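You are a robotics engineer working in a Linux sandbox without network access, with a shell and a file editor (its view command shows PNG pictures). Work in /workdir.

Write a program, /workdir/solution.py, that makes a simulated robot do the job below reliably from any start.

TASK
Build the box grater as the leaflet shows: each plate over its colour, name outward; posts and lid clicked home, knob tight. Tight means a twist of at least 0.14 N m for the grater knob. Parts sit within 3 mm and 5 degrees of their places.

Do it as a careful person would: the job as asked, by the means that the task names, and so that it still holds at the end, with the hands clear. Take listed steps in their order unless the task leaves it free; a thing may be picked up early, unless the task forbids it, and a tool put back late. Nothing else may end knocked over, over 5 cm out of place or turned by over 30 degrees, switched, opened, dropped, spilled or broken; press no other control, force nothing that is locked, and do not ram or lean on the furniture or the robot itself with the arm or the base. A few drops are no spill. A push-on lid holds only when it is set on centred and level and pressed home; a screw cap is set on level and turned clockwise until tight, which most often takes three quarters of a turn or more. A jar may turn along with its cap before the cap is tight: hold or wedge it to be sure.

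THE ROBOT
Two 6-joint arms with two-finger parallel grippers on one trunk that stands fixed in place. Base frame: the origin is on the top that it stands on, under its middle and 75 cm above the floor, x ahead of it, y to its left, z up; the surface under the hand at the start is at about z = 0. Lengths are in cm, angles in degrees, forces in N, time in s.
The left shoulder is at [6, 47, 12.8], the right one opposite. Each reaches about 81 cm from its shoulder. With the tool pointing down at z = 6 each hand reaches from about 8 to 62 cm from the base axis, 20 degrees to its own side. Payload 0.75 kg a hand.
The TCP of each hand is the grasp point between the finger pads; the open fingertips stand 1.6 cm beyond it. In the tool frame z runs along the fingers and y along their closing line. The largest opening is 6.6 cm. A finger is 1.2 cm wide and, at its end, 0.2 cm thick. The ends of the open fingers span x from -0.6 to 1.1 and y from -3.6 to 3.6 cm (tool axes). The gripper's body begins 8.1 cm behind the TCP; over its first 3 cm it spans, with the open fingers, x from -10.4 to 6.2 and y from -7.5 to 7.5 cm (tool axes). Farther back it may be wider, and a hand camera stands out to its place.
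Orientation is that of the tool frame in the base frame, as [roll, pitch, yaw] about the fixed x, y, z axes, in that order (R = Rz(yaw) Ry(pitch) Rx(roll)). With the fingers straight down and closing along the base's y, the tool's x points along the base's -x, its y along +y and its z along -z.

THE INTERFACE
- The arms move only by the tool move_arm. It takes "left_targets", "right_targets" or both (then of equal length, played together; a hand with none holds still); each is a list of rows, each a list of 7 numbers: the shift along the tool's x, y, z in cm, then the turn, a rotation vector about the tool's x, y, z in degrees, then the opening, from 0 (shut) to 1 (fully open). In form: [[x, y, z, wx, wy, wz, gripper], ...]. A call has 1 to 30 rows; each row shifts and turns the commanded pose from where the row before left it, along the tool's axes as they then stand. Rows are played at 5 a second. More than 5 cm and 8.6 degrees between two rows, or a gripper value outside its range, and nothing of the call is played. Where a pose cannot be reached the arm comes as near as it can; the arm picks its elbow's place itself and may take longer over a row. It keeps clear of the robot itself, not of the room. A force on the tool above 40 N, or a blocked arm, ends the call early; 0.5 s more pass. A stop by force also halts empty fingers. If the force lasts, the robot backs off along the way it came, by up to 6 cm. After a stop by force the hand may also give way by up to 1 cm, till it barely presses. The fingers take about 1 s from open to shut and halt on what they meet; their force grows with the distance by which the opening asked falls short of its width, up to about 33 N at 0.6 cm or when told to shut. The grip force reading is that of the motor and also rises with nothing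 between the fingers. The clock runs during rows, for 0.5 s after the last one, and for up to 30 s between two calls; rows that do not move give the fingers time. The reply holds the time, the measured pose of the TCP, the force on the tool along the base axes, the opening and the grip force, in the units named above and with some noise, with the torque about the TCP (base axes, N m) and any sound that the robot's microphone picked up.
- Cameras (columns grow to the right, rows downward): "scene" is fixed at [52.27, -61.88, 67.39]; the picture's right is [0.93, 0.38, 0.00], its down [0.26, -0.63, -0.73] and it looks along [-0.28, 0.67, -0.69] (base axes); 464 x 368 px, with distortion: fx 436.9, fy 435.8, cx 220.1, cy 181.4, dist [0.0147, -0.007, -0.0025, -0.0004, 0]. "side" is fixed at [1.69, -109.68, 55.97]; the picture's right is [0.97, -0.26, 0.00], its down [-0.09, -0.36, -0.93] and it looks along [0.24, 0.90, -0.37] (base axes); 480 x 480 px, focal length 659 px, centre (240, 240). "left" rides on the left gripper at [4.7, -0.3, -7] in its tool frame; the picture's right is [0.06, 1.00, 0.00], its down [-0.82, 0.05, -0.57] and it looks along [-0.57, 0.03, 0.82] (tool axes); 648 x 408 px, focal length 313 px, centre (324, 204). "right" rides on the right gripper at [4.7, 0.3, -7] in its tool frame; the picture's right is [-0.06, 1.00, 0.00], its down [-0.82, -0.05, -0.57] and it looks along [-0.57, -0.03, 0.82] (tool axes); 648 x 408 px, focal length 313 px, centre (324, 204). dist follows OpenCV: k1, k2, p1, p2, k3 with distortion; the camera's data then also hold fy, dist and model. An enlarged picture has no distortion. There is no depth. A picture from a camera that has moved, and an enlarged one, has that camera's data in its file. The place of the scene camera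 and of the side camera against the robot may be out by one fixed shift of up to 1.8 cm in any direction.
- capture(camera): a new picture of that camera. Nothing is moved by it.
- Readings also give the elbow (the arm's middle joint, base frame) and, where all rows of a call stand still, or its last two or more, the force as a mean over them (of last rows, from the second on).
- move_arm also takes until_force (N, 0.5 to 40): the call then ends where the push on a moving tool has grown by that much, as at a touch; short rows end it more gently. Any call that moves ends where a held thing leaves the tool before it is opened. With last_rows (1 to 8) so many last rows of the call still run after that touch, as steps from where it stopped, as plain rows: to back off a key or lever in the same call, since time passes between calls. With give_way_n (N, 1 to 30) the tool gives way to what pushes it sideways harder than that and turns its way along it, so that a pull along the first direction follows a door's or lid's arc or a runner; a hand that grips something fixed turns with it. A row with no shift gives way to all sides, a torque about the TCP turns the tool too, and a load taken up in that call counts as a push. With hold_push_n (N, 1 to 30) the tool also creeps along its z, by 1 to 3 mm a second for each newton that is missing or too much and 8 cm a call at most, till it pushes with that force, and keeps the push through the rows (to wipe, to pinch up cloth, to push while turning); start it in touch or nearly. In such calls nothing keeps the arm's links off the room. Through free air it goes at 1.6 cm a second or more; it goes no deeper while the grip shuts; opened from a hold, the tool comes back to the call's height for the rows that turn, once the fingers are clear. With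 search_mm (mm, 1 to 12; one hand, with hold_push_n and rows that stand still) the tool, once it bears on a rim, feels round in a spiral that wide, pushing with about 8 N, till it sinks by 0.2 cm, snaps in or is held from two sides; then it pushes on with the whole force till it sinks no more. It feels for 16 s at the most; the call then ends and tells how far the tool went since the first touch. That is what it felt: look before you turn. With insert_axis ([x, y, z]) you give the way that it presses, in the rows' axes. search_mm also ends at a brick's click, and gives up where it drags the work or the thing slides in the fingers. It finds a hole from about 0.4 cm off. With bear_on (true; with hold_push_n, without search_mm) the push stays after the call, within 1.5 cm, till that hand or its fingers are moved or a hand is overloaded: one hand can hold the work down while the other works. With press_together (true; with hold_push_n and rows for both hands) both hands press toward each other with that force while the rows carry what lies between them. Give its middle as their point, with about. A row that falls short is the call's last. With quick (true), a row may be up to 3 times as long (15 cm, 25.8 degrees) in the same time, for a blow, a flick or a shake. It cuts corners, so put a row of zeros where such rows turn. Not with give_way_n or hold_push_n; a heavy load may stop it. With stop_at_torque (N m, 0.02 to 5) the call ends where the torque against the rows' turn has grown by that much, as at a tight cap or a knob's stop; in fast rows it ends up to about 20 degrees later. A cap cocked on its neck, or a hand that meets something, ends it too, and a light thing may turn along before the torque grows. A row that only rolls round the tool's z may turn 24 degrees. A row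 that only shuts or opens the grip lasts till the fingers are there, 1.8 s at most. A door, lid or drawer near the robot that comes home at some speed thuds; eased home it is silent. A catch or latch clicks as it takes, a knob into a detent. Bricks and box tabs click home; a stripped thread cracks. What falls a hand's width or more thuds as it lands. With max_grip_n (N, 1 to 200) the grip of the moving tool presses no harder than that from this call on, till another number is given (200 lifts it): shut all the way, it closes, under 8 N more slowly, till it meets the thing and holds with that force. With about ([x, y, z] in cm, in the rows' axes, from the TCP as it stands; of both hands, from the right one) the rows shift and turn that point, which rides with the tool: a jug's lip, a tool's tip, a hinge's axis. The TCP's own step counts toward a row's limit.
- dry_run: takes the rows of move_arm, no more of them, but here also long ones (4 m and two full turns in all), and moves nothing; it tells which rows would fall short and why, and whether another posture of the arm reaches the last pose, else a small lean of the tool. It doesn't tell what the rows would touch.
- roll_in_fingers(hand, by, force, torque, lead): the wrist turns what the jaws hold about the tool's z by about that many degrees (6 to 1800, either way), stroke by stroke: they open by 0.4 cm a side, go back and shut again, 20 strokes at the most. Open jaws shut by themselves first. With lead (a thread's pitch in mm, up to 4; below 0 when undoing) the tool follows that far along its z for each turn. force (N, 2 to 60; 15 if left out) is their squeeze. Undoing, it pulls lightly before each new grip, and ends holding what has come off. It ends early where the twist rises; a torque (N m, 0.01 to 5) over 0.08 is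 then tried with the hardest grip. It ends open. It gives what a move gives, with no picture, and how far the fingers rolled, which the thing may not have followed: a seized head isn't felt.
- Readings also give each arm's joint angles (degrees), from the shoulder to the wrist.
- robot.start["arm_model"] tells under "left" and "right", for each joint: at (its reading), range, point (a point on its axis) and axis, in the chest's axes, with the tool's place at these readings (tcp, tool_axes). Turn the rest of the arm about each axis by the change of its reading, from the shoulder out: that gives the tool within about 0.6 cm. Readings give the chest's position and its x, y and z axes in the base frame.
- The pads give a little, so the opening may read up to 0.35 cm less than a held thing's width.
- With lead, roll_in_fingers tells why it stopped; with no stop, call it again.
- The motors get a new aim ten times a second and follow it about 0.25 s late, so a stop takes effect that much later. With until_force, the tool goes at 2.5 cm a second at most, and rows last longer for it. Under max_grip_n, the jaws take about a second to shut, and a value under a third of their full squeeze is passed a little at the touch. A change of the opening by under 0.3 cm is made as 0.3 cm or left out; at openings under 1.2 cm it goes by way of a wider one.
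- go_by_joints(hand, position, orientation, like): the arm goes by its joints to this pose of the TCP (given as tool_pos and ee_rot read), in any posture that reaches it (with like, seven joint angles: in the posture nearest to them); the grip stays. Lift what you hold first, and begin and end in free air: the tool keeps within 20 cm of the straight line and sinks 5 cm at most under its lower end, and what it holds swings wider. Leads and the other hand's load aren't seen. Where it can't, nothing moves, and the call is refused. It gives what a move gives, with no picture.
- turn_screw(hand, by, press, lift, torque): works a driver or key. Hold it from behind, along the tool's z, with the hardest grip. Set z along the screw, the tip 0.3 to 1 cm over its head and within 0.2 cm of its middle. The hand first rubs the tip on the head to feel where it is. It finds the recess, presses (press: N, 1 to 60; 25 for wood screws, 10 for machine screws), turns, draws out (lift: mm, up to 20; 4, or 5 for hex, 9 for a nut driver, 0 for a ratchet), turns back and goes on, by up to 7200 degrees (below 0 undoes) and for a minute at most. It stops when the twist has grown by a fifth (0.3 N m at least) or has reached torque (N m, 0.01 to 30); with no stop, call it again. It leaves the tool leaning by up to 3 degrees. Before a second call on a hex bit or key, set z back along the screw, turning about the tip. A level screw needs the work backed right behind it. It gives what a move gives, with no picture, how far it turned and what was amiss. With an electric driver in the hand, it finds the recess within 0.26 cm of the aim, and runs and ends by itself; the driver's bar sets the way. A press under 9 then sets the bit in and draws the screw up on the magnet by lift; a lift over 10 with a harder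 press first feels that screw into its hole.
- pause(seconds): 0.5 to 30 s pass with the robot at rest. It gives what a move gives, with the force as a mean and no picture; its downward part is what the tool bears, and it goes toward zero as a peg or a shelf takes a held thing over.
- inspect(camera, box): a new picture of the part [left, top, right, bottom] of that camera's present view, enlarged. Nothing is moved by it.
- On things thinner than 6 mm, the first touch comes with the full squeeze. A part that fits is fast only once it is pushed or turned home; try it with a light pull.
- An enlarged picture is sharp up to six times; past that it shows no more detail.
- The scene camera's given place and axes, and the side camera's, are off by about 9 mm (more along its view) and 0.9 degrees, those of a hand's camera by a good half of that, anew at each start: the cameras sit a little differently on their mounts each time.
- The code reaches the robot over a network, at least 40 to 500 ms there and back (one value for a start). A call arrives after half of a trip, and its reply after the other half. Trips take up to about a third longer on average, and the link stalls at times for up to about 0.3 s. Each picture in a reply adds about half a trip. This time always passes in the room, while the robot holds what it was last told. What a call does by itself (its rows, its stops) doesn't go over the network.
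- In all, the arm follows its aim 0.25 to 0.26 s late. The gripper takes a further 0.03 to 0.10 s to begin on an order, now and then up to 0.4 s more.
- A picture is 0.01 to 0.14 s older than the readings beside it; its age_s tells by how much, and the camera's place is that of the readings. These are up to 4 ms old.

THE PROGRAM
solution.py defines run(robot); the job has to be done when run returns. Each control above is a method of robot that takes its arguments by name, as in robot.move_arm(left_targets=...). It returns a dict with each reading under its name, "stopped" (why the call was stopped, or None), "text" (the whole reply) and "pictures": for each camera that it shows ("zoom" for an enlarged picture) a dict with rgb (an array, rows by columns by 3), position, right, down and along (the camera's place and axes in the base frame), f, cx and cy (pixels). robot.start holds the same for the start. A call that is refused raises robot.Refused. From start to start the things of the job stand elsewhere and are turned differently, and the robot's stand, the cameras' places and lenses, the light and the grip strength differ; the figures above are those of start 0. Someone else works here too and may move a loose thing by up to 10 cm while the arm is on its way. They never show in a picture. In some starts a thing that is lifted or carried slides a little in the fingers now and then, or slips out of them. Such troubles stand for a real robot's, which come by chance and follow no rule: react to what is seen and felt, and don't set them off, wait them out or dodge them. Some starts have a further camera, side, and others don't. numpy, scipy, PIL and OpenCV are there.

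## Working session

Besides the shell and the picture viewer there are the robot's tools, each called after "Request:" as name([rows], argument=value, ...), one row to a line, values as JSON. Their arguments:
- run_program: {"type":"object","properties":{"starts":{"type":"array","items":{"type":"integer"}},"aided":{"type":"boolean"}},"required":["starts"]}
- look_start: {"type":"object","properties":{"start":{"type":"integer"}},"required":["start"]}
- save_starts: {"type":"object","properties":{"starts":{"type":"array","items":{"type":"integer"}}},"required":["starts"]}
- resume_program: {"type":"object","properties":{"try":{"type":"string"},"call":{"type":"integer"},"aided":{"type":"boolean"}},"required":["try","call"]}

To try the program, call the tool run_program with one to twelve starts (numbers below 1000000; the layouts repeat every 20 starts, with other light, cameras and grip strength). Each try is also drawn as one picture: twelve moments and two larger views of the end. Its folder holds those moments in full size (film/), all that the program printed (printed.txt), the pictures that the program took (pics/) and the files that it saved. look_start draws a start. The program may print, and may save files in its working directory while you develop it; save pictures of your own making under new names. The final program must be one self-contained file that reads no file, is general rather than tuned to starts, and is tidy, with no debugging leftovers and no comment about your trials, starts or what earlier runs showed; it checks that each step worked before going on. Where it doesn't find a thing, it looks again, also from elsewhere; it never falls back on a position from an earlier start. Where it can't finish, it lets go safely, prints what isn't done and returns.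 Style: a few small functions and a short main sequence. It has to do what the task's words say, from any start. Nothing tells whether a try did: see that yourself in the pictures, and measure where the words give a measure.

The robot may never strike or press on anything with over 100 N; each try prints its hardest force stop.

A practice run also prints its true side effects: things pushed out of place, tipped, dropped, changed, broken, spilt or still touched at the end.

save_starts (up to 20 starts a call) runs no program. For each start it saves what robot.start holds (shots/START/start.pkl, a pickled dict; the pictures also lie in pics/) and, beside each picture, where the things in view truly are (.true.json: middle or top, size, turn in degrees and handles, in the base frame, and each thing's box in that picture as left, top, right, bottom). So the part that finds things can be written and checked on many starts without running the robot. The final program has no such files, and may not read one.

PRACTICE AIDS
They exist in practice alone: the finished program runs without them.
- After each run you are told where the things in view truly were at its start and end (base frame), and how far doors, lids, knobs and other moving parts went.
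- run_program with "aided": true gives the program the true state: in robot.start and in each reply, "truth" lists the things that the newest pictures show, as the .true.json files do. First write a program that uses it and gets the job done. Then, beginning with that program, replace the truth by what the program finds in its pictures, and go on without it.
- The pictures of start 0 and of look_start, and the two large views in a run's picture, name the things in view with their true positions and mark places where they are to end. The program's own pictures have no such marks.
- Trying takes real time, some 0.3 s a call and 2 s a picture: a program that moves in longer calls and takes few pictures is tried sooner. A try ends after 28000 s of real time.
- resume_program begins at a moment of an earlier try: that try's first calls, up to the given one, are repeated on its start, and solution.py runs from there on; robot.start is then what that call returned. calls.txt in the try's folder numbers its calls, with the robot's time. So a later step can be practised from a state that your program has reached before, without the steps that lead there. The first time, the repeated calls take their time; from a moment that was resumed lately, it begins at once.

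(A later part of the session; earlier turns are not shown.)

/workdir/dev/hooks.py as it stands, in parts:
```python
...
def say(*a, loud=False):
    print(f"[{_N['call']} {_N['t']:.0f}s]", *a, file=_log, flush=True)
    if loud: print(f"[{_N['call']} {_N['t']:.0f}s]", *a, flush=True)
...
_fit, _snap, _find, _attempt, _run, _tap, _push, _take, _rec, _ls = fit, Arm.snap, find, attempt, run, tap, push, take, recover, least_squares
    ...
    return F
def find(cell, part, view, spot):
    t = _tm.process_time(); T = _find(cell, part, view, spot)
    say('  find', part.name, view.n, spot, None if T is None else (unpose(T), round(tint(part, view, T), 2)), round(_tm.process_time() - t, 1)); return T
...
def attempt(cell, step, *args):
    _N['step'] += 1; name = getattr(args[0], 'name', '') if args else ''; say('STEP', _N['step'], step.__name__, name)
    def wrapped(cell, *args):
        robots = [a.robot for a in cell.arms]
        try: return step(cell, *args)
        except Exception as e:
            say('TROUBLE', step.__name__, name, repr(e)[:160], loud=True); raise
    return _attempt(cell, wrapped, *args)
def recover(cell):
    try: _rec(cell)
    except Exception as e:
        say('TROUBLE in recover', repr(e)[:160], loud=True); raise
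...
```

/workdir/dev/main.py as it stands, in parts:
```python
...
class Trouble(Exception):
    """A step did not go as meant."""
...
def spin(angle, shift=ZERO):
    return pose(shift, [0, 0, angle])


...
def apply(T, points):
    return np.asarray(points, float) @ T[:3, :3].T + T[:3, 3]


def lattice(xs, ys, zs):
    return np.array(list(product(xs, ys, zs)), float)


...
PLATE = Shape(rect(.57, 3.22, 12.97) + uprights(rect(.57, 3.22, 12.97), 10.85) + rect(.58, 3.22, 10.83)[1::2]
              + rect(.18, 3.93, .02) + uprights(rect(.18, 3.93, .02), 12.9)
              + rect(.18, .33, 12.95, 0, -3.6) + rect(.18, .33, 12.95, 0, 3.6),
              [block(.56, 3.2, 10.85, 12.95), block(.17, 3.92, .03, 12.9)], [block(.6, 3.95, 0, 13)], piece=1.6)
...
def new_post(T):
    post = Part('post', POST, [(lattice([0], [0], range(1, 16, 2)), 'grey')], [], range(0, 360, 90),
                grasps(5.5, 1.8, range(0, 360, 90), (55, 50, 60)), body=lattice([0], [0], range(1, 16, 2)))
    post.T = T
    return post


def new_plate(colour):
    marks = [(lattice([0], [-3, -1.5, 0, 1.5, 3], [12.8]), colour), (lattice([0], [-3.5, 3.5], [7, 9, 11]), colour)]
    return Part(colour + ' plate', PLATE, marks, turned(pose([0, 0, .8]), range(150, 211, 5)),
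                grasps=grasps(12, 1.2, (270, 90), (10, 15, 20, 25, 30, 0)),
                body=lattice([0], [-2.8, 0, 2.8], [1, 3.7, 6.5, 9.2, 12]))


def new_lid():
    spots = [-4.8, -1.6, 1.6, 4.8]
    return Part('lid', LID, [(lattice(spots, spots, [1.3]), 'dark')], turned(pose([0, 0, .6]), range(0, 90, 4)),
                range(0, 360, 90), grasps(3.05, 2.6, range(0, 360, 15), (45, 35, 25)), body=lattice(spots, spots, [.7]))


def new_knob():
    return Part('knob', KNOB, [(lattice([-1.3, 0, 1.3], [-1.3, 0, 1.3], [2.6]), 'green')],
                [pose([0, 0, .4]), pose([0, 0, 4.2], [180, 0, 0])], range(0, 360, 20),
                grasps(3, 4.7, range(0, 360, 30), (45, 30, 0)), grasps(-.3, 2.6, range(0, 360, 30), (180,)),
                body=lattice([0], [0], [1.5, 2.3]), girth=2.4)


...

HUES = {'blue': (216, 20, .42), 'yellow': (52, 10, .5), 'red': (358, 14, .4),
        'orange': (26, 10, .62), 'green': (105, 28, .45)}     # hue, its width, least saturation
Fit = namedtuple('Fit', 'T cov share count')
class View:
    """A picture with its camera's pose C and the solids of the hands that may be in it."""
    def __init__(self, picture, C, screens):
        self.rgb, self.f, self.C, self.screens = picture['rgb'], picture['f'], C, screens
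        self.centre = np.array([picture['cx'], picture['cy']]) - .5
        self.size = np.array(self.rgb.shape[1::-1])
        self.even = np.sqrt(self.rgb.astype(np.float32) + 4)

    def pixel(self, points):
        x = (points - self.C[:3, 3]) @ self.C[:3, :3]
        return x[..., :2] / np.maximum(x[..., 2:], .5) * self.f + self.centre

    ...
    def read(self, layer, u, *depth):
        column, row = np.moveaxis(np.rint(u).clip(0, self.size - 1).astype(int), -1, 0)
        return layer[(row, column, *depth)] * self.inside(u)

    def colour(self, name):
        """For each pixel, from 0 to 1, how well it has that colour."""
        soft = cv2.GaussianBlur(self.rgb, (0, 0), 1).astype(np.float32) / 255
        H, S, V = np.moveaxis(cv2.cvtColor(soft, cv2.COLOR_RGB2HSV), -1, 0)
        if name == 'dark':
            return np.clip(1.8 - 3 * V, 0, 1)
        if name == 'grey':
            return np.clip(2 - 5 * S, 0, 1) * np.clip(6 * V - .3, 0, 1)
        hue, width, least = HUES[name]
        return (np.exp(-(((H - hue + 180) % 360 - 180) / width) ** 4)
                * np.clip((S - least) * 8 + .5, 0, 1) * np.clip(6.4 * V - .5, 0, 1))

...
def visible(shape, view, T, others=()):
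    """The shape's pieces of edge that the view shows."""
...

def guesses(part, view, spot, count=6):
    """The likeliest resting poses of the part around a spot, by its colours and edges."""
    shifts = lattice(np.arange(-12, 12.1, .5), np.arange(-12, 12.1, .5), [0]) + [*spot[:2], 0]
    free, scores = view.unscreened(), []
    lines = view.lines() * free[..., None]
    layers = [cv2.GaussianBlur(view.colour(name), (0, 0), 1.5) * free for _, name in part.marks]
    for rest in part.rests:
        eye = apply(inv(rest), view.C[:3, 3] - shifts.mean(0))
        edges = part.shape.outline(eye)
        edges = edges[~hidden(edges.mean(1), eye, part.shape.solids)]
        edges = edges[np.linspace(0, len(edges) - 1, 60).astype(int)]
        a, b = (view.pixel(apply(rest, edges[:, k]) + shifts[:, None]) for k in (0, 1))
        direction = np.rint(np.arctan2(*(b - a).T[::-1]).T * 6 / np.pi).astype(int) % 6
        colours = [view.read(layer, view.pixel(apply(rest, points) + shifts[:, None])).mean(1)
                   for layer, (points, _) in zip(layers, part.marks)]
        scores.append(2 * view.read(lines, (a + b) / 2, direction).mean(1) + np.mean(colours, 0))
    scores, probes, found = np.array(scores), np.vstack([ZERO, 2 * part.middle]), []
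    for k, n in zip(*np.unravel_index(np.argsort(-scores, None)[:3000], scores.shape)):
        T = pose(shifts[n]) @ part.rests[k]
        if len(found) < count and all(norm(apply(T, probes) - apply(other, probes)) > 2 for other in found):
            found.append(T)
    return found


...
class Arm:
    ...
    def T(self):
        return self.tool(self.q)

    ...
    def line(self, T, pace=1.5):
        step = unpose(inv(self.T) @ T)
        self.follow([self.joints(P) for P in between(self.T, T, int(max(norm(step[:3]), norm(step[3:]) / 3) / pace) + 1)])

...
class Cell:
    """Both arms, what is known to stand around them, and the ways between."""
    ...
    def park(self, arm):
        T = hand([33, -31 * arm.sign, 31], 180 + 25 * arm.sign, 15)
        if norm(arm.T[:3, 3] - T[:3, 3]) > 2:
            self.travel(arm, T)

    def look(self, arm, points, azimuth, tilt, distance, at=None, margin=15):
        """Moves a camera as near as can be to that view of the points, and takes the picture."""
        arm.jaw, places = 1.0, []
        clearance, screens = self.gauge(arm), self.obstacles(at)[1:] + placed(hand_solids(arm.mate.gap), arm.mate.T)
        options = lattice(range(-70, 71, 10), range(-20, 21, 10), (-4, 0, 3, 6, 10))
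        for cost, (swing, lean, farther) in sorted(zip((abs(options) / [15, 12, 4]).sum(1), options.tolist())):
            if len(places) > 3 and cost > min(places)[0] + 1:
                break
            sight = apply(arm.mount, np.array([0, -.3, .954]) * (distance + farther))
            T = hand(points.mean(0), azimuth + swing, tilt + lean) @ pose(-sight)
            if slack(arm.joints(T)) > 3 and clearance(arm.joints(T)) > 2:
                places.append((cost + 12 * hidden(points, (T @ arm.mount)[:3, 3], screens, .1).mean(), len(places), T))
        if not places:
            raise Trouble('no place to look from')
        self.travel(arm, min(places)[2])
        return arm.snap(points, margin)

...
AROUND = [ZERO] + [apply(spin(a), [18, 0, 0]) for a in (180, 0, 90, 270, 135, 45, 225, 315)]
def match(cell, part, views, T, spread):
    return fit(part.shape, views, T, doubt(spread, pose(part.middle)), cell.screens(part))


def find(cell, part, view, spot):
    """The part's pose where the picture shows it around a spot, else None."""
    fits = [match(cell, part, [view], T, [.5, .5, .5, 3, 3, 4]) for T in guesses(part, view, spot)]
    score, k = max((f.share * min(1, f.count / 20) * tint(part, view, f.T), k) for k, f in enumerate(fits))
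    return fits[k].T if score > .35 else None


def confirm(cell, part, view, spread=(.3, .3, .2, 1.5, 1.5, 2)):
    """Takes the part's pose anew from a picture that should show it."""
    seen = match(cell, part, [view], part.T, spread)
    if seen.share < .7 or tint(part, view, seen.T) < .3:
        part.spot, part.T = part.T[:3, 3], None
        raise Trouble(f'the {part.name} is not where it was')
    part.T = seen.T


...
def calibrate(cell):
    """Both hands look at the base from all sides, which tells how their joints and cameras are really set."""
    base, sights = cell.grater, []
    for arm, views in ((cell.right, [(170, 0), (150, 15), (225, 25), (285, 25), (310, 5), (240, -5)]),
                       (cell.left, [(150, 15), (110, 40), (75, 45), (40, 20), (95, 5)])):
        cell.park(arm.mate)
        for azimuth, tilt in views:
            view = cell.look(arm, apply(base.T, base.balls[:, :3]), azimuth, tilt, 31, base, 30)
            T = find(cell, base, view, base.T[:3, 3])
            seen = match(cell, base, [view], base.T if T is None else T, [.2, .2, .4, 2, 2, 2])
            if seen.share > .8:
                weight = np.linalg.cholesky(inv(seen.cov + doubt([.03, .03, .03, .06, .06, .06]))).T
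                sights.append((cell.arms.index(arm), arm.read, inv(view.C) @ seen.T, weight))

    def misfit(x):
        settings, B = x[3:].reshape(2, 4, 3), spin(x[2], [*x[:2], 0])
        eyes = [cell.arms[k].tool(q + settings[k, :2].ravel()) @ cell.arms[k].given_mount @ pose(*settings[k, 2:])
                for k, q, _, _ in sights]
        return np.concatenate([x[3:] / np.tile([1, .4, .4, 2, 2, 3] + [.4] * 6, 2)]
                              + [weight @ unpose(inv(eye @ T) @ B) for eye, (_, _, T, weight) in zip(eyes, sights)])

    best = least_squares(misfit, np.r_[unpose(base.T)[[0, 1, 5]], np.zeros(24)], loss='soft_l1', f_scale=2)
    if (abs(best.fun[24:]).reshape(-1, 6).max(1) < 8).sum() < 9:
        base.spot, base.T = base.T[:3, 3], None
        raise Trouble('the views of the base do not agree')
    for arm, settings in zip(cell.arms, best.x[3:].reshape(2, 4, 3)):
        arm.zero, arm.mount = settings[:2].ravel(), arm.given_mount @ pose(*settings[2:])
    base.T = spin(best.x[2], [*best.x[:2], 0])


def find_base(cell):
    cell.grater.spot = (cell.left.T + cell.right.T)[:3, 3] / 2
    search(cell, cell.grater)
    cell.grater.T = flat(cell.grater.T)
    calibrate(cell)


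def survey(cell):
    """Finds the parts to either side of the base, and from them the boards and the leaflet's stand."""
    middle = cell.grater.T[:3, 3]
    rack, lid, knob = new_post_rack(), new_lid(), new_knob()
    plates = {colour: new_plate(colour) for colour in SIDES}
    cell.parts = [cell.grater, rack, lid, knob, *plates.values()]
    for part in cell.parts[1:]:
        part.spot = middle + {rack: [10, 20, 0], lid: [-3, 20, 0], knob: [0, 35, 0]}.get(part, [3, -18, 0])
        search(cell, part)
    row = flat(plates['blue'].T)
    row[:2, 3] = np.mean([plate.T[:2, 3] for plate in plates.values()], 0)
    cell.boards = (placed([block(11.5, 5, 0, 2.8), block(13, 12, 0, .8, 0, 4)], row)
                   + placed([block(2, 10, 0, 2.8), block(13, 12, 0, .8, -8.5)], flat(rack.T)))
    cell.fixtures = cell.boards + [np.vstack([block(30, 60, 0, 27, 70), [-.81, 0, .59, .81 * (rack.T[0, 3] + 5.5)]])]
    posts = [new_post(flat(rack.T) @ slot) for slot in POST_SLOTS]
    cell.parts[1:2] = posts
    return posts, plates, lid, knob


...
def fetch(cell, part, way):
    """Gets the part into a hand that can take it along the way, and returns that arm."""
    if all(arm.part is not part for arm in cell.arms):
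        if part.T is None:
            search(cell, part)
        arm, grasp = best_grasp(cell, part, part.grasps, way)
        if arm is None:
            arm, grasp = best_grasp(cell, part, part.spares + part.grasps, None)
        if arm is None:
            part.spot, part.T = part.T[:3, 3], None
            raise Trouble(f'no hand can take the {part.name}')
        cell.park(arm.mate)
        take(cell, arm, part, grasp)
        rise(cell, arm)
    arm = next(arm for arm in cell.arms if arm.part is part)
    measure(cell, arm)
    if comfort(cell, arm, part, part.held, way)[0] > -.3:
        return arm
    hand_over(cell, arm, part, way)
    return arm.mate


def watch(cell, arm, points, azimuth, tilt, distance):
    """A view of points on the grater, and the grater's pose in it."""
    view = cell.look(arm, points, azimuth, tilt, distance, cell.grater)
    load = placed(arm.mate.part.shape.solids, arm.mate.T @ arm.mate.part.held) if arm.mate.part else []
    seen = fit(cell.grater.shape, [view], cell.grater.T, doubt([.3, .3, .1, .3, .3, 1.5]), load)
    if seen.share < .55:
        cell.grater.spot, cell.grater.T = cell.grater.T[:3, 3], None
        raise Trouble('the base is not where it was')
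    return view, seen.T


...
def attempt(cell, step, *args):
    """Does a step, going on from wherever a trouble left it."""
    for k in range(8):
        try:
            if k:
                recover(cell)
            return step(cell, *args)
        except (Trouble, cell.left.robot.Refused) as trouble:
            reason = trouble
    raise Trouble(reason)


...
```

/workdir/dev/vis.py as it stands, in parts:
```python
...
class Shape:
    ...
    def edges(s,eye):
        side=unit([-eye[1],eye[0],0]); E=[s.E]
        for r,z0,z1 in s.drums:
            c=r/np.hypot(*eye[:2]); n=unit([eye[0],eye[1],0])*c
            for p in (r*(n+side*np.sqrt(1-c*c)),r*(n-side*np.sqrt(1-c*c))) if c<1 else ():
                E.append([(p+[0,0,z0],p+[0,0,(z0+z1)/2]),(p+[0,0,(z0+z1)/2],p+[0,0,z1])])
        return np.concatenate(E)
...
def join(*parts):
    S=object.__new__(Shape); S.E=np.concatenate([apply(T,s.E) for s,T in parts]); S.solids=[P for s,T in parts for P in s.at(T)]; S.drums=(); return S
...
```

```bash
cd /workdir; cut -c1-220 runs/039_start9/log.txt; echo; sed -n '20,60p' runs/039_start2/log.txt | cut -c1-200
```

```text
[0 0s] STEP 1 find_base 
[5 8s]   find base 1 [31.26 -9.98  0.  ] (array([ 27.87, -11.25,   0.7 ,  -0.54,  -2.54,   2.8 ]), np.float32(0.94)) 3.2
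[7 14s]   fit confirm base [2] [-0.86 -0.04 -0.06 -0.9  -0.69  1.02] 1.0 83 at [ 27.02 -11.34   0.6 ]
[9 18s]   find base 3 [ 27.02 -11.34   0.  ] (array([ 28.05, -11.24,   0.44,  -0.51,  -3.11,   3.12]), np.float32(0.9)) 3.0
[9 18s]   fit calibrate base [3] [ 0.    0.    0.    0.01 -0.03  0.  ] 1.0 86 at [ 28.05 -11.23   0.45]
[11 24s]   find base 4 [ 27.02 -11.34   0.  ] (array([ 28.13, -11.14,   0.67,  -0.28,  -2.93,   3.23]), np.float32(0.84)) 3.1
[11 24s]   fit calibrate base [4] [-0.    0.    0.    0.01 -0.05 -0.  ] 1.0 93 at [ 28.13 -11.14   0.67]
[13 31s]   find base 5 [ 27.02 -11.34   0.  ] (array([ 27.08, -11.06,   0.8 ,  -1.25,  -3.44,   3.61]), np.float32(0.98)) 3.5
[13 31s]   fit calibrate base [5] [-0.01 -0.01  0.01 -0.03  0.01 -0.03] 0.99 90 at [ 27.08 -11.07   0.82]
[15 39s]   find base 6 [ 27.02 -11.34   0.  ] (array([ 25.84, -13.41,  -0.88,  -3.09,  -2.79,   3.29]), np.float32(0.85)) 3.3
[15 39s]   fit calibrate base [6] [-0.    0.01 -0.01  0.01  0.01 -0.  ] 0.98 93 at [ 25.84 -13.41  -0.88]
[17 45s]   find base 7 [ 27.02 -11.34   0.  ] (array([ 26.68, -12.78,  -0.21,  -1.96,  -3.23,   3.09]), np.float32(0.73)) 3.2
[17 45s]   fit calibrate base [7] [ 0.01 -0.    0.01 -0.04 -0.07 -0.01] 0.99 89 at [ 26.69 -12.78  -0.2 ]
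[19 52s]   find base 8 [ 27.02 -11.34   0.  ] (array([ 27.13, -11.51,   0.26,  -1.6 ,  -2.74,   3.04]), np.float32(0.87)) 3.1
[19 52s]   fit calibrate base [8] [ 0.   -0.01  0.01 -0.15 -0.07 -0.02] 1.0 81 at [ 27.13 -11.52   0.27]
[22 63s]   find base 9 [ 27.02 -11.34   0.  ] (array([ 24.21, -14.46,   0.76,  -4.74,   2.1 ,   3.66]), np.float32(0.74)) 3.1
[22 63s]   fit calibrate base [9] [-0.01  0.01  0.01  0.01  0.08 -0.02] 1.0 87 at [ 24.21 -14.45   0.77]
[24 69s]   find base 10 [ 27.02 -11.34   0.  ] (array([ 25.01, -14.  ,   1.57,  -5.09,   2.72,   4.67]), np.float32(0.67)) 3.4
[24 69s]   fit calibrate base [10] [-0.01  0.01  0.01  0.02  0.03 -0.01] 1.0 91 at [ 25.   -13.99   1.58]
[26 76s]   find base 11 [ 27.02 -11.34   0.  ] (array([ 27.99, -14.04,   2.08,  -3.87,   1.07,   6.6 ]), np.float32(0.75)) 3.6
[26 76s]   fit calibrate base [11] [ 0.01  0.03  0.02  0.03 -0.03  0.  ] 1.0 92 at [ 28.   -14.01   2.1 ]
[28 82s]   find base 12 [ 27.02 -11.34   0.  ] (array([ 25.77, -14.33,   1.58,  -4.81,   1.55,   5.04]), np.float32(0.68)) 3.4
[28 82s]   fit calibrate base [12] [ 0.    0.    0.   -0.01  0.01 -0.  ] 1.0 88 at [ 25.77 -14.33   1.58]
[30 88s]   find base 13 [ 27.02 -11.34   0.  ] (array([ 24.64, -14.36,   1.09,  -4.81,   1.96,   4.05]), np.float32(0.7)) 3.4
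[30 88s]   fit calibrate base [13] [-0.   -0.    0.   -0.01  0.03 -0.01] 0.99 88 at [ 24.64 -14.36   1.09]
[30 88s] cal [ 25.54 -11.6    0.62   0.48   0.05  -0.2   -3.3    3.79  -3.23   0.59   0.45   0.32   0.12  -0.44  -0.27  -0.79  -0.2    0.13   3.29   0.67   1.92  -0.5   -0.61   0.05  -0.37  -0.08   0.02] [0.9  0.64 0.48 
[30 88s] STEP 2 survey 
[32 96s]   find post rack 14 [35.54  8.4   0.  ] (array([35.46,  9.36, -0.02, -0.23, -0.14, -3.21]), np.float32(1.0)) 2.5
[34 101s]   fit confirm rack [15] [-0.05  0.05  0.04  0.09  0.11  0.02] 0.99 313 at [35.41  9.42  0.01]
[36 105s]   find lid 16 [22.54  8.4   0.  ] None 1.3
[38 109s]   find lid 17 [40.54  8.4   0.  ] (array([35.73, 16.85,  0.48, -2.05,  3.23, 58.05]), np.float32(0.51)) 1.0
[40 113s]   fit confirm lid [18] [ 0.07  0.2   0.01 -0.22 -0.18 -1.38] 0.38 47 at [35.59 17.01  0.49]
[42 116s]   find lid 19 [22.54 26.4   0.  ] (array([15.67, 17.4 ,  0.06, -4.36, -1.19, 71.45]), np.float32(0.69)) 1.3
[44 120s]   fit confirm lid [20] [ 0.27 -0.13  0.51 -1.89 -0.38  0.81] 0.94 70 at [15.86 17.64  0.58]
[46 122s]   find knob 21 [25.54 23.4   0.  ] (array([27.04, 15.8 ,  1.07, -1.9 , -0.66, -0.  ]), np.float32(0.66)) 0.9
[48 126s]   fit confirm knob [22] [-0.08  0.26  0.09  1.85  0.29 -0.  ] 0.96 45 at [26.96 16.06  1.16]
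[51 132s]   find blue plate 23 [ 28.54 -29.6    0.  ] (array([  38.55,  -29.05,    0.37,    4.16,   -0.99, -179.49]), np.float32(1.0)) 1.4
[53 136s]   fit confirm plate [24] [-0.24 -0.5   0.24 -2.25  2.07  1.08] 0.94 63 at [ 38.78 -28.54   0.61]
[55 139s]   find yellow plate 25 [ 28.54 -29.6    0.  ] (array([  26.48,  -28.93,    0.66,    5.77,    1.69, -179.24]), np.float32(0.45)) 1.4
[57 144s]   fit confirm plate [26] [-0.09 -0.39 -0.04 -0.89  0.44  0.73] 0.92 60 at [ 26.57 -28.54   0.63]
[59 147s]   find red plate 27 [ 28.54 -29.6    0.  ] (array([  32.76,  -28.97,    0.9 ,    7.9 ,    0.97, -178.44]), np.float32(0.92)) 1.0
[61 150s]   fit confirm plate [28] [-0.02 -0.58 -0.34 -2.09 -0.31  0.38] 0.92 63 at [ 32.8  -28.38   0.57]
[63 154s]   find orange plate 29 [ 28.54 -29.6    0.  ] None 0.9
[65 157s]   find orange plate 30 [ 10.54 -29.6    0.  ] (array([  20.76,  -29.09,    0.89,    7.85,    0.36, -178.72]), np.float32(0.87)) 1.2
[67 161s]   fit confirm plate [31] [-0.13 -0.35 -0.2  -1.42  0.47 -0.02] 0.92 61 at [ 20.9  -28.74   0.7 ]
[67 161s] STEP 3 install post
[67 161s] END real 207 cpu 62

[26 75s]   find base 11 [26.02 -7.74  0.  ] (array([25.15, -7.34,  0.86, -2.06, -1.23, -4.37]), np.float32(0.5)) 3.5
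[26 75s]   fit calibrate base [11] [ 0.    0.01  0.01  0.01 -0.03  0.  ] 0.96 92 at [25.15 -7.33  0.87]
[28 81s]   find base 12 [26.02 -7.74  0.  ] (array([25.15, -6.72,  0.23, -0.92,  0.42, -5.24]), np.float32(0.46)) 3.1
[28 81s]   fit calibrate base [12] [ 0.    0.01  0.01  0.02 -0.02  0.01] 1.0 87 at [25.16 -6.71  0.24]
[30 86s]   find base 13 [26.02 -7.74  0.  ] (array([25.14, -6.49, -0.21,  0.56,  0.7 , -5.18]), np.float32(0.59)) 3.2
[30 86s]   fit calibrate base [13] [-0.    0.    0.    0.02  0.01 -0.  ] 1.0 83 at [25.14 -6.48 -0.21]
[30 86s] cal [26.36 -7.01  0.06  0.84 -0.1   0.34 -2.27 -1.52  6.05 -0.09  0.14 -0.07 -0.02 -0.18 -0.22  0.02  0.1  -0.08 -0.06 -0.62  0.82  0.18  0.1   0.61  0.37 -0.11 -0.08] [0.44 0.73 0.67 0.37 0.
[30 86s] STEP 2 survey 
[32 94s]   find post rack 14 [36.36 12.99  0.  ] (array([38.35, 14.66, -0.09,  0.15,  0.15,  0.04]), np.float32(1.0)) 2.9
[34 100s]   fit confirm rack [15] [ 0.02 -0.02  0.03 -0.08 -0.09 -0.1 ] 0.97 311 at [38.37 14.64 -0.06]
[36 103s]   find lid 16 [23.36 12.99  0.  ] (array([24.91, 10.68,  0.72, -1.78,  0.6 , -0.27]), np.float32(0.62)) 1.4
[38 107s]   fit confirm lid [17] [ 0.02 -0.13 -0.11  2.02 -0.62  0.32] 0.92 89 at [24.93 10.55  0.61]
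[40 110s]   find knob 18 [26.36 27.99  0.  ] None 0.7
[42 113s]   find knob 19 [ 8.36 27.99  0.  ] (array([  11.97,   32.77,    4.2 , -179.65,    0.  ,   -0.82]), np.float32(1.0)) 0.9
[44 119s]   fit confirm knob [20] [ 0.2  -0.48 -0.43 -2.85 -1.07 -0.  ] 0.82 62 at [12.17 33.25  4.64]
[47 126s]   find blue plate 21 [ 29.36 -25.01   0.  ] (array([  39.41,  -26.24,   -0.03,    1.06,   -1.24, -177.19]), np.float32(1.0)) 1.3
[49 130s]   fit confirm plate [22] [-0.48 -0.8   0.52 -3.26  4.07  1.63] 0.97 63 at [ 39.84 -25.41   0.48]
[51 133s]   find yellow plate 23 [ 29.36 -25.01   0.  ] (array([  27.57,  -26.61,    0.7 ,    5.73,    1.66, -176.94]), np.float32(0.4)) 1.5
[53 137s]   fit confirm plate [24] [-0.25 -0.25  0.02 -0.74  1.16  1.14] 0.87 63 at [ 27.81 -26.35   0.74]
[55 140s]   find yellow plate 25 [ 11.36 -25.01   0.  ] None 1.4
[57 146s]   find yellow plate 26 [ 47.36 -25.01   0.  ] None 1.5
[59 151s]   find yellow plate 27 [29.36 -7.01  0.  ] None 1.2
[61 157s]   find yellow plate 28 [ 29.36 -43.01   0.  ] None 1.3
[63 163s]   find yellow plate 29 [ 16.63 -12.28   0.  ] None 1.4
[65 167s]   find yellow plate 30 [ 42.08 -12.28   0.  ] None 1.3
[67 172s]   find yellow plate 31 [ 16.63 -37.74   0.  ] None 1.3
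[69 177s]   find yellow plate 32 [ 42.08 -37.74   0.  ] None 1.4
[69 177s] TROUBLE survey  Trouble('the yellow plate is not to be found')
[72 184s]   find post rack 33 [36.36 12.99  0.  ] (array([38.36, 14.65, -0.08,  0.05,  0.07,  0.01]), np.float32(1.0)) 2.8
[74 189s]   fit confirm rack [34] [ 0.02 -0.01  0.02  0.03 -0.04 -0.08] 0.96 309 at [38.38 14.64 -0.06]
[76 192s]   find lid 35 [23.36 12.99  0.  ] (array([25.3 , 10.25, -0.33, -2.64, -2.81,  0.06]), np.float32(0.5)) 1.4
[78 196s]   fit confirm lid [36] [-0.3   0.21  0.97  2.84  2.74 -0.04] 0.91 92 at [24.96 10.5   0.61]
[80 200s]   find knob 37 [26.36 27.99  0.  ] None 0.8
[82 203s]   find knob 38 [ 8.36 27.99  0.  ] (array([  11.98,   32.76,    4.19, -179.76,   -0.  ,   -0.33]), np.float32(0.99)) 0.9
[84 208s]   fit confirm knob [39] [ 0.18 -0.47 -0.46 -2.68 -0.52 -0.  ] 0.84 62 at [12.16 33.23  4.65]
[87 215s]   find blue plate 40 [ 29.36 -25.01   0.  ] (array([  39.46,  -26.25,   -0.01,    1.4 ,   -1.15, -177.17]), np.float32(1.0)) 1.3
[89 220s]   fit confirm plate [41] [-0.42 -0.57  0.6  -2.29  3.98  1.26] 0.89 63 at [ 39.84 -25.65   0.59]
[91 222s]   find yellow plate 42 [ 29.36 -25.01   0.  ] None 1.4
[93 227s]   find yellow plate 43 [ 11.36 -25.01   0.  ] None 1.5
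[95 232s]   find yellow plate 44 [ 47.36 -25.01   0.  ] None 1.6
[97 237s]   find yellow plate 45 [29.36 -7.01  0.  ] None 1.4
```

```bash
cd /workdir; cat > dev/off.py <<'EOF'
import sys; sys.path.insert(0,'/workdir/dev')
from main import *
import pickle,glob
np.set_printoptions(precision=2, suppress=True, linewidth=200)
def load(run,n):
    f=glob.glob(f'/workdir/runs/{run}*/v{n:03d}.pkl')[0]; p,C,s=pickle.load(open(f,'rb')); p['rgb']=cv2.imdecode(p['rgb'],1); v=View(p,C,s); v.n=n; return v
def overlay(v, shape, T, others=(), im=None, col=(255,0,255)):
    im = np.ascontiguousarray(v.rgb[..., ::-1]) if im is None else im; E = visible(shape, v, T, others)
    for a, b in (v.pixel(apply(T, E)) * 16 if len(E) else []):
        cv2.line(im, tuple(a.astype(int)), tuple(b.astype(int)), col, 1, cv2.LINE_AA, 4)
    return im
def sheet(ims,cols=2,out='/workdir/dev/m1.png',scale=1):
    ims=[cv2.resize(i,(int(648*scale),int(408*scale)),interpolation=cv2.INTER_AREA) for i in ims]; ims+=[0*ims[0]]*(-len(ims)%cols)
    cv2.imwrite(out,np.vstack([np.hstack(ims[k:k+cols]) for k in range(0,len(ims),cols)]))
if __name__=='__main__':
    ims=[]
    for a in sys.argv[2:]:
        if ':' in a: run,a=a.split(':')
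        o=sorted(glob.glob(f'/workdir/runs/{run}*/o{int(a.rstrip("r")):03d}*.jpg')) if not a.endswith('r') else []
        ims+=[cv2.imread(f) for f in o] or [np.ascontiguousarray(load(run,int(a.rstrip('r'))).rgb[...,::-1])]
    c=int(sys.argv[1]); sheet(ims,c,scale=min(1,2.4/c))
EOF
python3 dev/off.py 2 039_start2:23 24 20 039_start9:16 25 29
```

```text
(no output)
```

View /workdir/dev/m1.png

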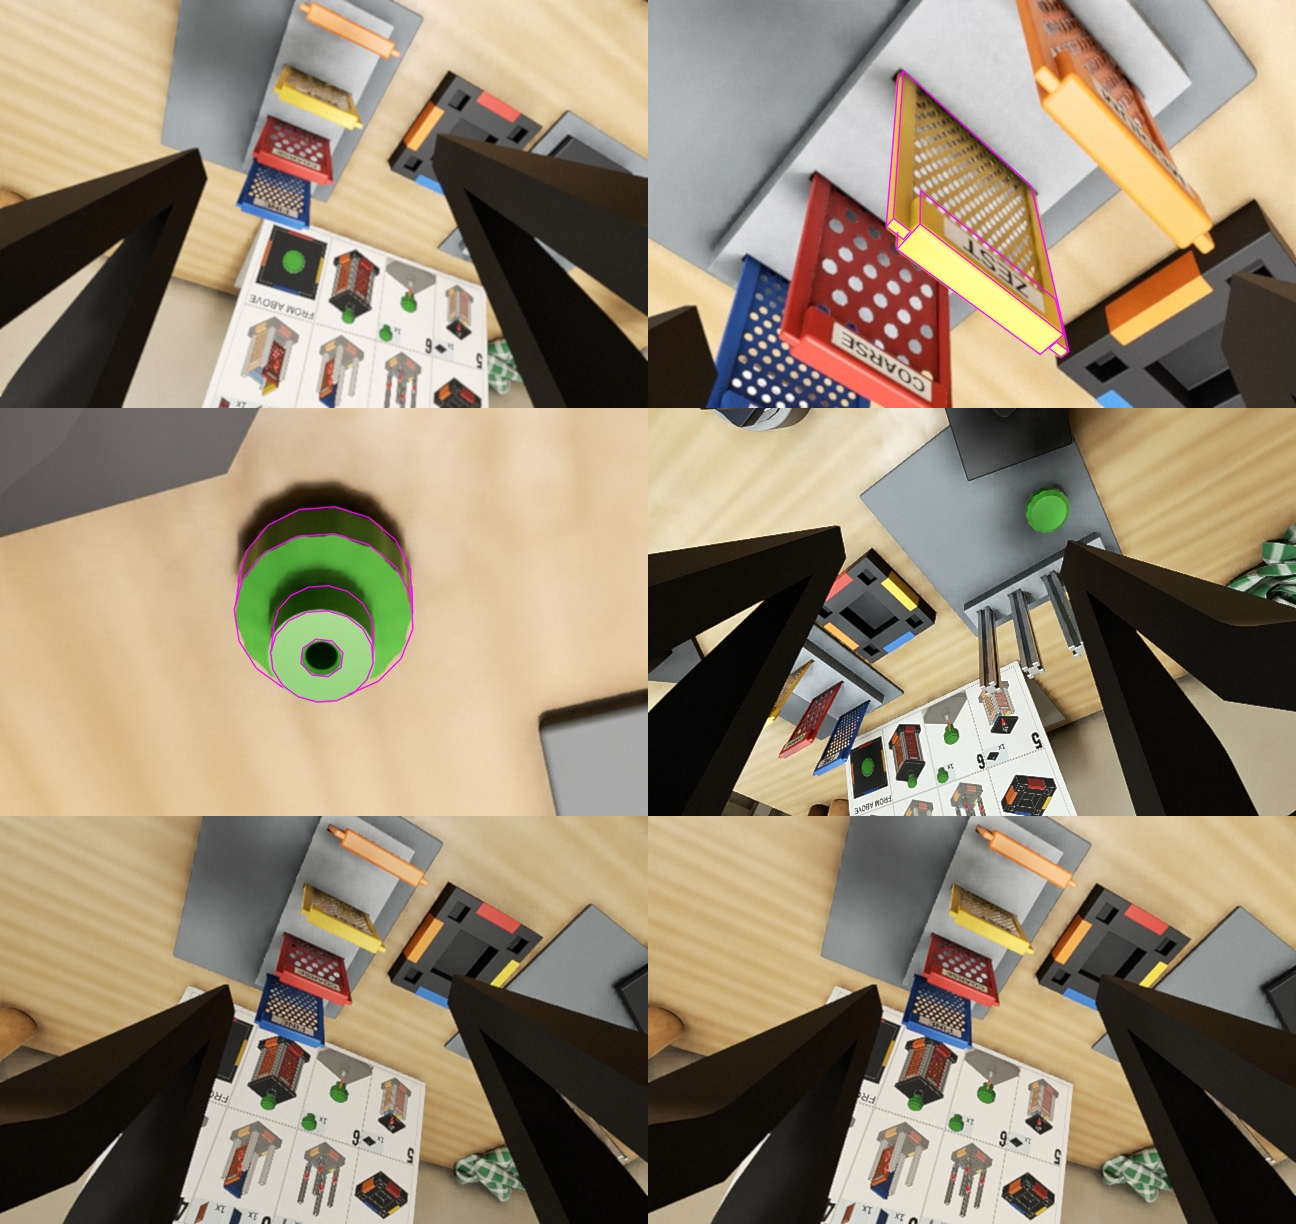

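```bash
cd /workdir; cat > dev/ed.py <<'EOF'
def sub(f,*pairs):
    import glob
    p=glob.glob(f'/workdir/src/{f}_*.py')[0] if len(f)==1 else f; s=open(p).read()
    for a,b in zip(pairs[::2],pairs[1::2]):
        assert s.count(a)==1,(s.count(a),a); s=s.replace(a,b)
    open(p,'w').write(s)
def func(f,name,text):
    "replaces a top-level function or a method"
    import glob,re
    p=glob.glob(f'/workdir/src/{f}_*.py')[0]; L=open(p).read().split('\n')
    i=[k for k,l in enumerate(L) if re.match(r'\s*(def|class) '+name+r'\b',l)]; assert len(i)==1,(name,i); i=i[0]; ind=len(L[i])-len(L[i].lstrip()); j=i+1
    while j<len(L) and (not L[j].strip() or len(L[j])-len(L[j].lstrip())>ind): j+=1
    while not L[j-1].strip(): j-=1
    if text: L[i:j]=text.strip('\n').split('\n')
    else: L[i:j+(2 if ind==0 else 1)]=[]
    open(p,'w').write('\n'.join(L))
EOF
cat > /tmp/e.py <<'EOF'
import sys; sys.path.insert(0,'/workdir/dev')
from ed import *
sub('c',"""HUES = {'blue': (216, 20, .42), 'yellow': (52, 10, .5), 'red': (358, 14, .4),
        'orange': (26, 10, .62), 'green': (105, 28, .45)}     # hue, its width, least saturation""",
"""HUES = {'blue': (216, -6, 20, .45), 'yellow': (47, 10, 10, .55), 'red': (358, 3, 13, .45),
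        'orange': (23, 11, 10, .62), 'green': (105, 0, 28, .45)}    # hue, its shift in glare, its width, least saturation""",
"""    def colour(self, name):
        \"\"\"For each pixel, from 0 to 1, how well it has that colour.\"\"\"
        soft = cv2.GaussianBlur(self.rgb, (0, 0), 1).astype(np.float32) / 255
        H, S, V = np.moveaxis(cv2.cvtColor(soft, cv2.COLOR_RGB2HSV), -1, 0)
""","""    def colour(self, name):
        \"\"\"For each pixel, from 0 to 1, how well it has that colour.\"\"\"
        H, S, V = self.hsv
""",
"""        hue, width, least = HUES[name]
        return (np.exp(-(((H - hue + 180) % 360 - 180) / width) ** 4)
                * np.clip((S - least) * 8 + .5, 0, 1) * np.clip(6.4 * V - .5, 0, 1))""",
"""        (hue, shift, width, least), glare = HUES[name], np.clip(10 * V - 9, 0, 1)
        return (np.exp(-(((H - hue - shift * glare + 180) % 360 - 180) / width) ** 4)
                * np.clip((S + .15 * glare - least) * 8 + .5, 0, 1) * np.clip(6.4 * V - .5, 0, 1))""",
"""        self.even = np.sqrt(self.rgb.astype(np.float32) + 4)
""","""        self.even = np.sqrt(self.rgb.astype(np.float32) + 4)
        soft = cv2.GaussianBlur(self.rgb.astype(np.float32) / 255, (0, 0), 1)
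        self.hsv = np.moveaxis(cv2.cvtColor(soft, cv2.COLOR_RGB2HSV), -1, 0)
""",
"""def guesses(""",'''def name_forward(view, T):
    """A plate's pose, turned so that its x axis leaves the face with the pale name label."""
    side = np.sign(apply(inv(T), view.C[:3, 3])[0])
    label, beside = (np.median(view.read(view.hsv[1], view.pixel(apply(T, lattice([.6 * side], ys, [11.5, 11.9, 12.3])))))
                     for ys in (np.arange(-1.5, 1.6, .2), [-2.9, -2.7, 2.7, 2.9]))
    return T if (label < .75 * beside) == (side > 0) else T @ spin(180)


def guesses(''',
"lattice(np.arange(-12, 12.1, .5), np.arange(-12, 12.1, .5), [0])","lattice(np.arange(-14, 14.1, .5), np.arange(-14, 14.1, .5), [0])")
sub('b',"""    marks = [(lattice([0], [-3, -1.5, 0, 1.5, 3], [12.8]), colour), (lattice([0], [-3.5, 3.5], [7, 9, 11]), colour)]
""","""    marks = [(np.vstack([lattice([0], [-2, 0, 2], [12.8]), lattice([0], [-3.5, 3.5], [5, 7, 9, 11])]), colour)]
""")
sub('d',"""            sight = apply(arm.mount, np.array([0, -.3, .954]) * (distance + farther))
""","""            sight = apply(arm.mount, [0, -min(6.5, .3 * (distance + farther)), .96 * (distance + farther)])
""")
func('e','confirm','''
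def confirm(cell, part, view, spread=(.5, .5, .4, 2, 2, 3)):
    """Takes the part's pose anew from a picture that should show it."""
    seen = match(cell, part, [view], part.T, spread)
    if seen.share < .65 or tint(part, view, seen.T) < .2:
        lose(part, f'the {part.name} is not where it was')
    part.T = seen.T
''')
sub('e','def find(cell','''def lose(part, reason):
    part.spot, part.T = part.T[:3, 3], None
    raise Trouble(reason)


def find(cell''',"score > .35","score > .25","""        base.spot, base.T = base.T[:3, 3], None
        raise Trouble('the views of the base do not agree')""","""        lose(base, 'the views of the base do not agree')""")
func('e','search','''
def examine(cell, arm, part):
    """Takes a closer look at a part that seems to have been found."""
    try:
        view = cell.look(arm, apply(part.T, part.shape.edges[:, 0]), 180 + 45 * arm.sign, 20, 28, part, 25)
        confirm(cell, part, view)
        part.T = name_forward(view, part.T) if part.shape is PLATE else part.T
    except Trouble:
        part.T = None


def search(cell, parts, middle):
    """Looks for the parts around a spot, then farther off."""
    for spot in np.array(AROUND) + [*middle[:2], 0]:
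        missing = [part for part in parts if part.T is None]
        arm = min((a for a in cell.arms if not a.part), key=lambda a: norm(a.shoulder - spot))
        if missing:
            cell.park(arm.mate)
            try:
                view = cell.look(arm, spot + lattice([-9, 9], [-9, 9], [2]), 180 + 30 * arm.sign, 0, 44, margin=300)
            except Trouble:
                continue
        for part in missing:
            part.T = find(cell, part, view, spot)
            if part.T is not None:
                examine(cell, arm, part)
    for part in parts:
        if part.T is None:
            raise Trouble(f'the {part.name} is not to be found')
''')
sub('e',"""    cell.grater.spot = (cell.left.T + cell.right.T)[:3, 3] / 2
    search(cell, cell.grater)
""","""    search(cell, [cell.grater], (cell.left.T + cell.right.T)[:3, 3] / 2)
""","""    for part in cell.parts[1:]:
        part.spot = middle + {rack: [10, 20, 0], lid: [-3, 20, 0], knob: [0, 35, 0]}.get(part, [3, -18, 0])
        search(cell, part)
""","""    search(cell, [rack, lid], middle + [2, 22, 0])
    search(cell, [knob], middle + [2, 34, 0])
    search(cell, plates.values(), middle + [2, -18, 0])
""")
sub('f',"""        part.spot, part.T = part.T[:3, 3], None
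        raise Trouble(f'the fingers missed the {part.name}')""","""        lose(part, f'the fingers missed the {part.name}')""",
"""            part.spot, part.T = part.T[:3, 3], None
            raise Trouble(f'no hand can take the {part.name}')""","""            lose(part, f'no hand can take the {part.name}')""",
"""        cell.grater.spot, cell.grater.T = cell.grater.T[:3, 3], None
        raise Trouble('the base is not where it was')""","""        lose(cell.grater, 'the base is not where it was')""",
"""        if part.T is None:
            search(cell, part)
""","""        if part.T is None:
            search(cell, [part], part.spot)
""","search(cell, cell.grater)","search(cell, [cell.grater], cell.grater.spot)")
sub('/workdir/dev/hooks.py',"""    _N['step'] += 1; name = getattr(args[0], 'name', '') if args else ''; say('STEP', _N['step'], step.__name__, name)
""","""    _N['step'] += 1; name = getattr(args[0], 'name', '') if args else ''
    if _RESUME and _N['step'] < _RESUME[1]: return _RESULTS.get(_N['step'])
    say('STEP', _N['step'], step.__name__, name); _save(cell)
""","""    return _attempt(cell, wrapped, *args)
""","""    _RESULTS[_N['step']] = _attempt(cell, wrapped, *args); return _RESULTS[_N['step']]
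_RESUME, _RESULTS = None, {}
_mod = _sys.modules['sol'] = type(_sys)('sol')
for _c in (Arm, Cell, Part, Shape, Grasp, Fit): _c.__module__ = 'sol'; setattr(_mod, _c.__name__, _c)
def _save(cell):
    r = cell.left.robot
    for a in cell.arms: a.robot = None
    _pk.dump((cell.__dict__, _RESULTS, dict(_N)), open(f"s{_N['step']:02d}.pkl", 'wb'))
    for a in cell.arms: a.robot = r
_init = Cell.__init__
def _cell(self, robot):
    if not _RESUME: return _init(self, robot)
    self.__dict__, res, n = _pk.load(open(f'/workdir/runs/{_RESUME[0]}/s{_RESUME[1]:02d}.pkl', 'rb')); _RESULTS.update(res); _N.update(n, step=0)
    for a in self.arms: a.robot = robot
    for p in self.parts[1:]:
        new = new_plate(p.name.split()[0]) if 'plate' in p.name else new_post(None) if p.name == 'post' else new_lid() if p.name == 'lid' else new_knob()
        p.__dict__ = dict(new.__dict__, T=p.T, spot=p.spot, held=p.held)
Cell.__init__ = _cell
_name = name_forward
def name_forward(view, T):
    side = np.sign(apply(inv(T), view.C[:3, 3])[0])
    say('  name', side, [np.median(view.read(view.hsv[1], view.pixel(apply(T, lattice([.6 * side], ys, [11.5, 11.9, 12.3]))))).round(2) for ys in (np.arange(-1.5, 1.6, .2), [-2.9, -2.7, 2.7, 2.9])])
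    return _name(view, T)
_tint = tint
def tint(part, view, T):
    t = _tint(part, view, T)
    if _sys._getframe(1).f_code.co_name == 'confirm': say('    tint', round(float(t), 2))
    return t
""")
EOF
python3 /tmp/e.py
cat > dev/build.py <<'EOF'
"build.py [hooks] [extra files] [run:step] [tries=N]"
import glob,sys,os,re
text=''.join(open(f).read() for f in sorted(glob.glob('/workdir/src/*.py')))
open('/workdir/dev/main.py','w').write(text)
for f in sys.argv[1:]:
    if ':' in f:
        run,step=f.split(':'); run=os.path.basename(glob.glob(f'/workdir/runs/{run}*')[0]); text+=f'_RESUME = ({run!r}, {step})\n'
        print(run,[l for l in open(f'/workdir/runs/{run}/log.txt') if f'STEP {step} ' in l])
    elif '=' in f: text,n=re.subn(r'^TRIES = \d+','TRIES = '+f.split('=')[1],text,flags=re.M); assert n==1
    else: text+=open('/workdir/dev/'+f+'.py').read()
open('/workdir/solution.py','w').write(text); compile(text,'solution.py','exec'); print(text.count('\n'),'lines')
EOF
python3 - <<'EOF'
import sys; sys.path.insert(0,'/workdir/dev')
from ed import *
sub('f','for k in range(8):','for k in range(TRIES):','def recover(cell):','TRIES = 8\n\n\ndef recover(cell):')
EOF
python3 dev/build.py hooks tries=3
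```

```text
1223 lines
```

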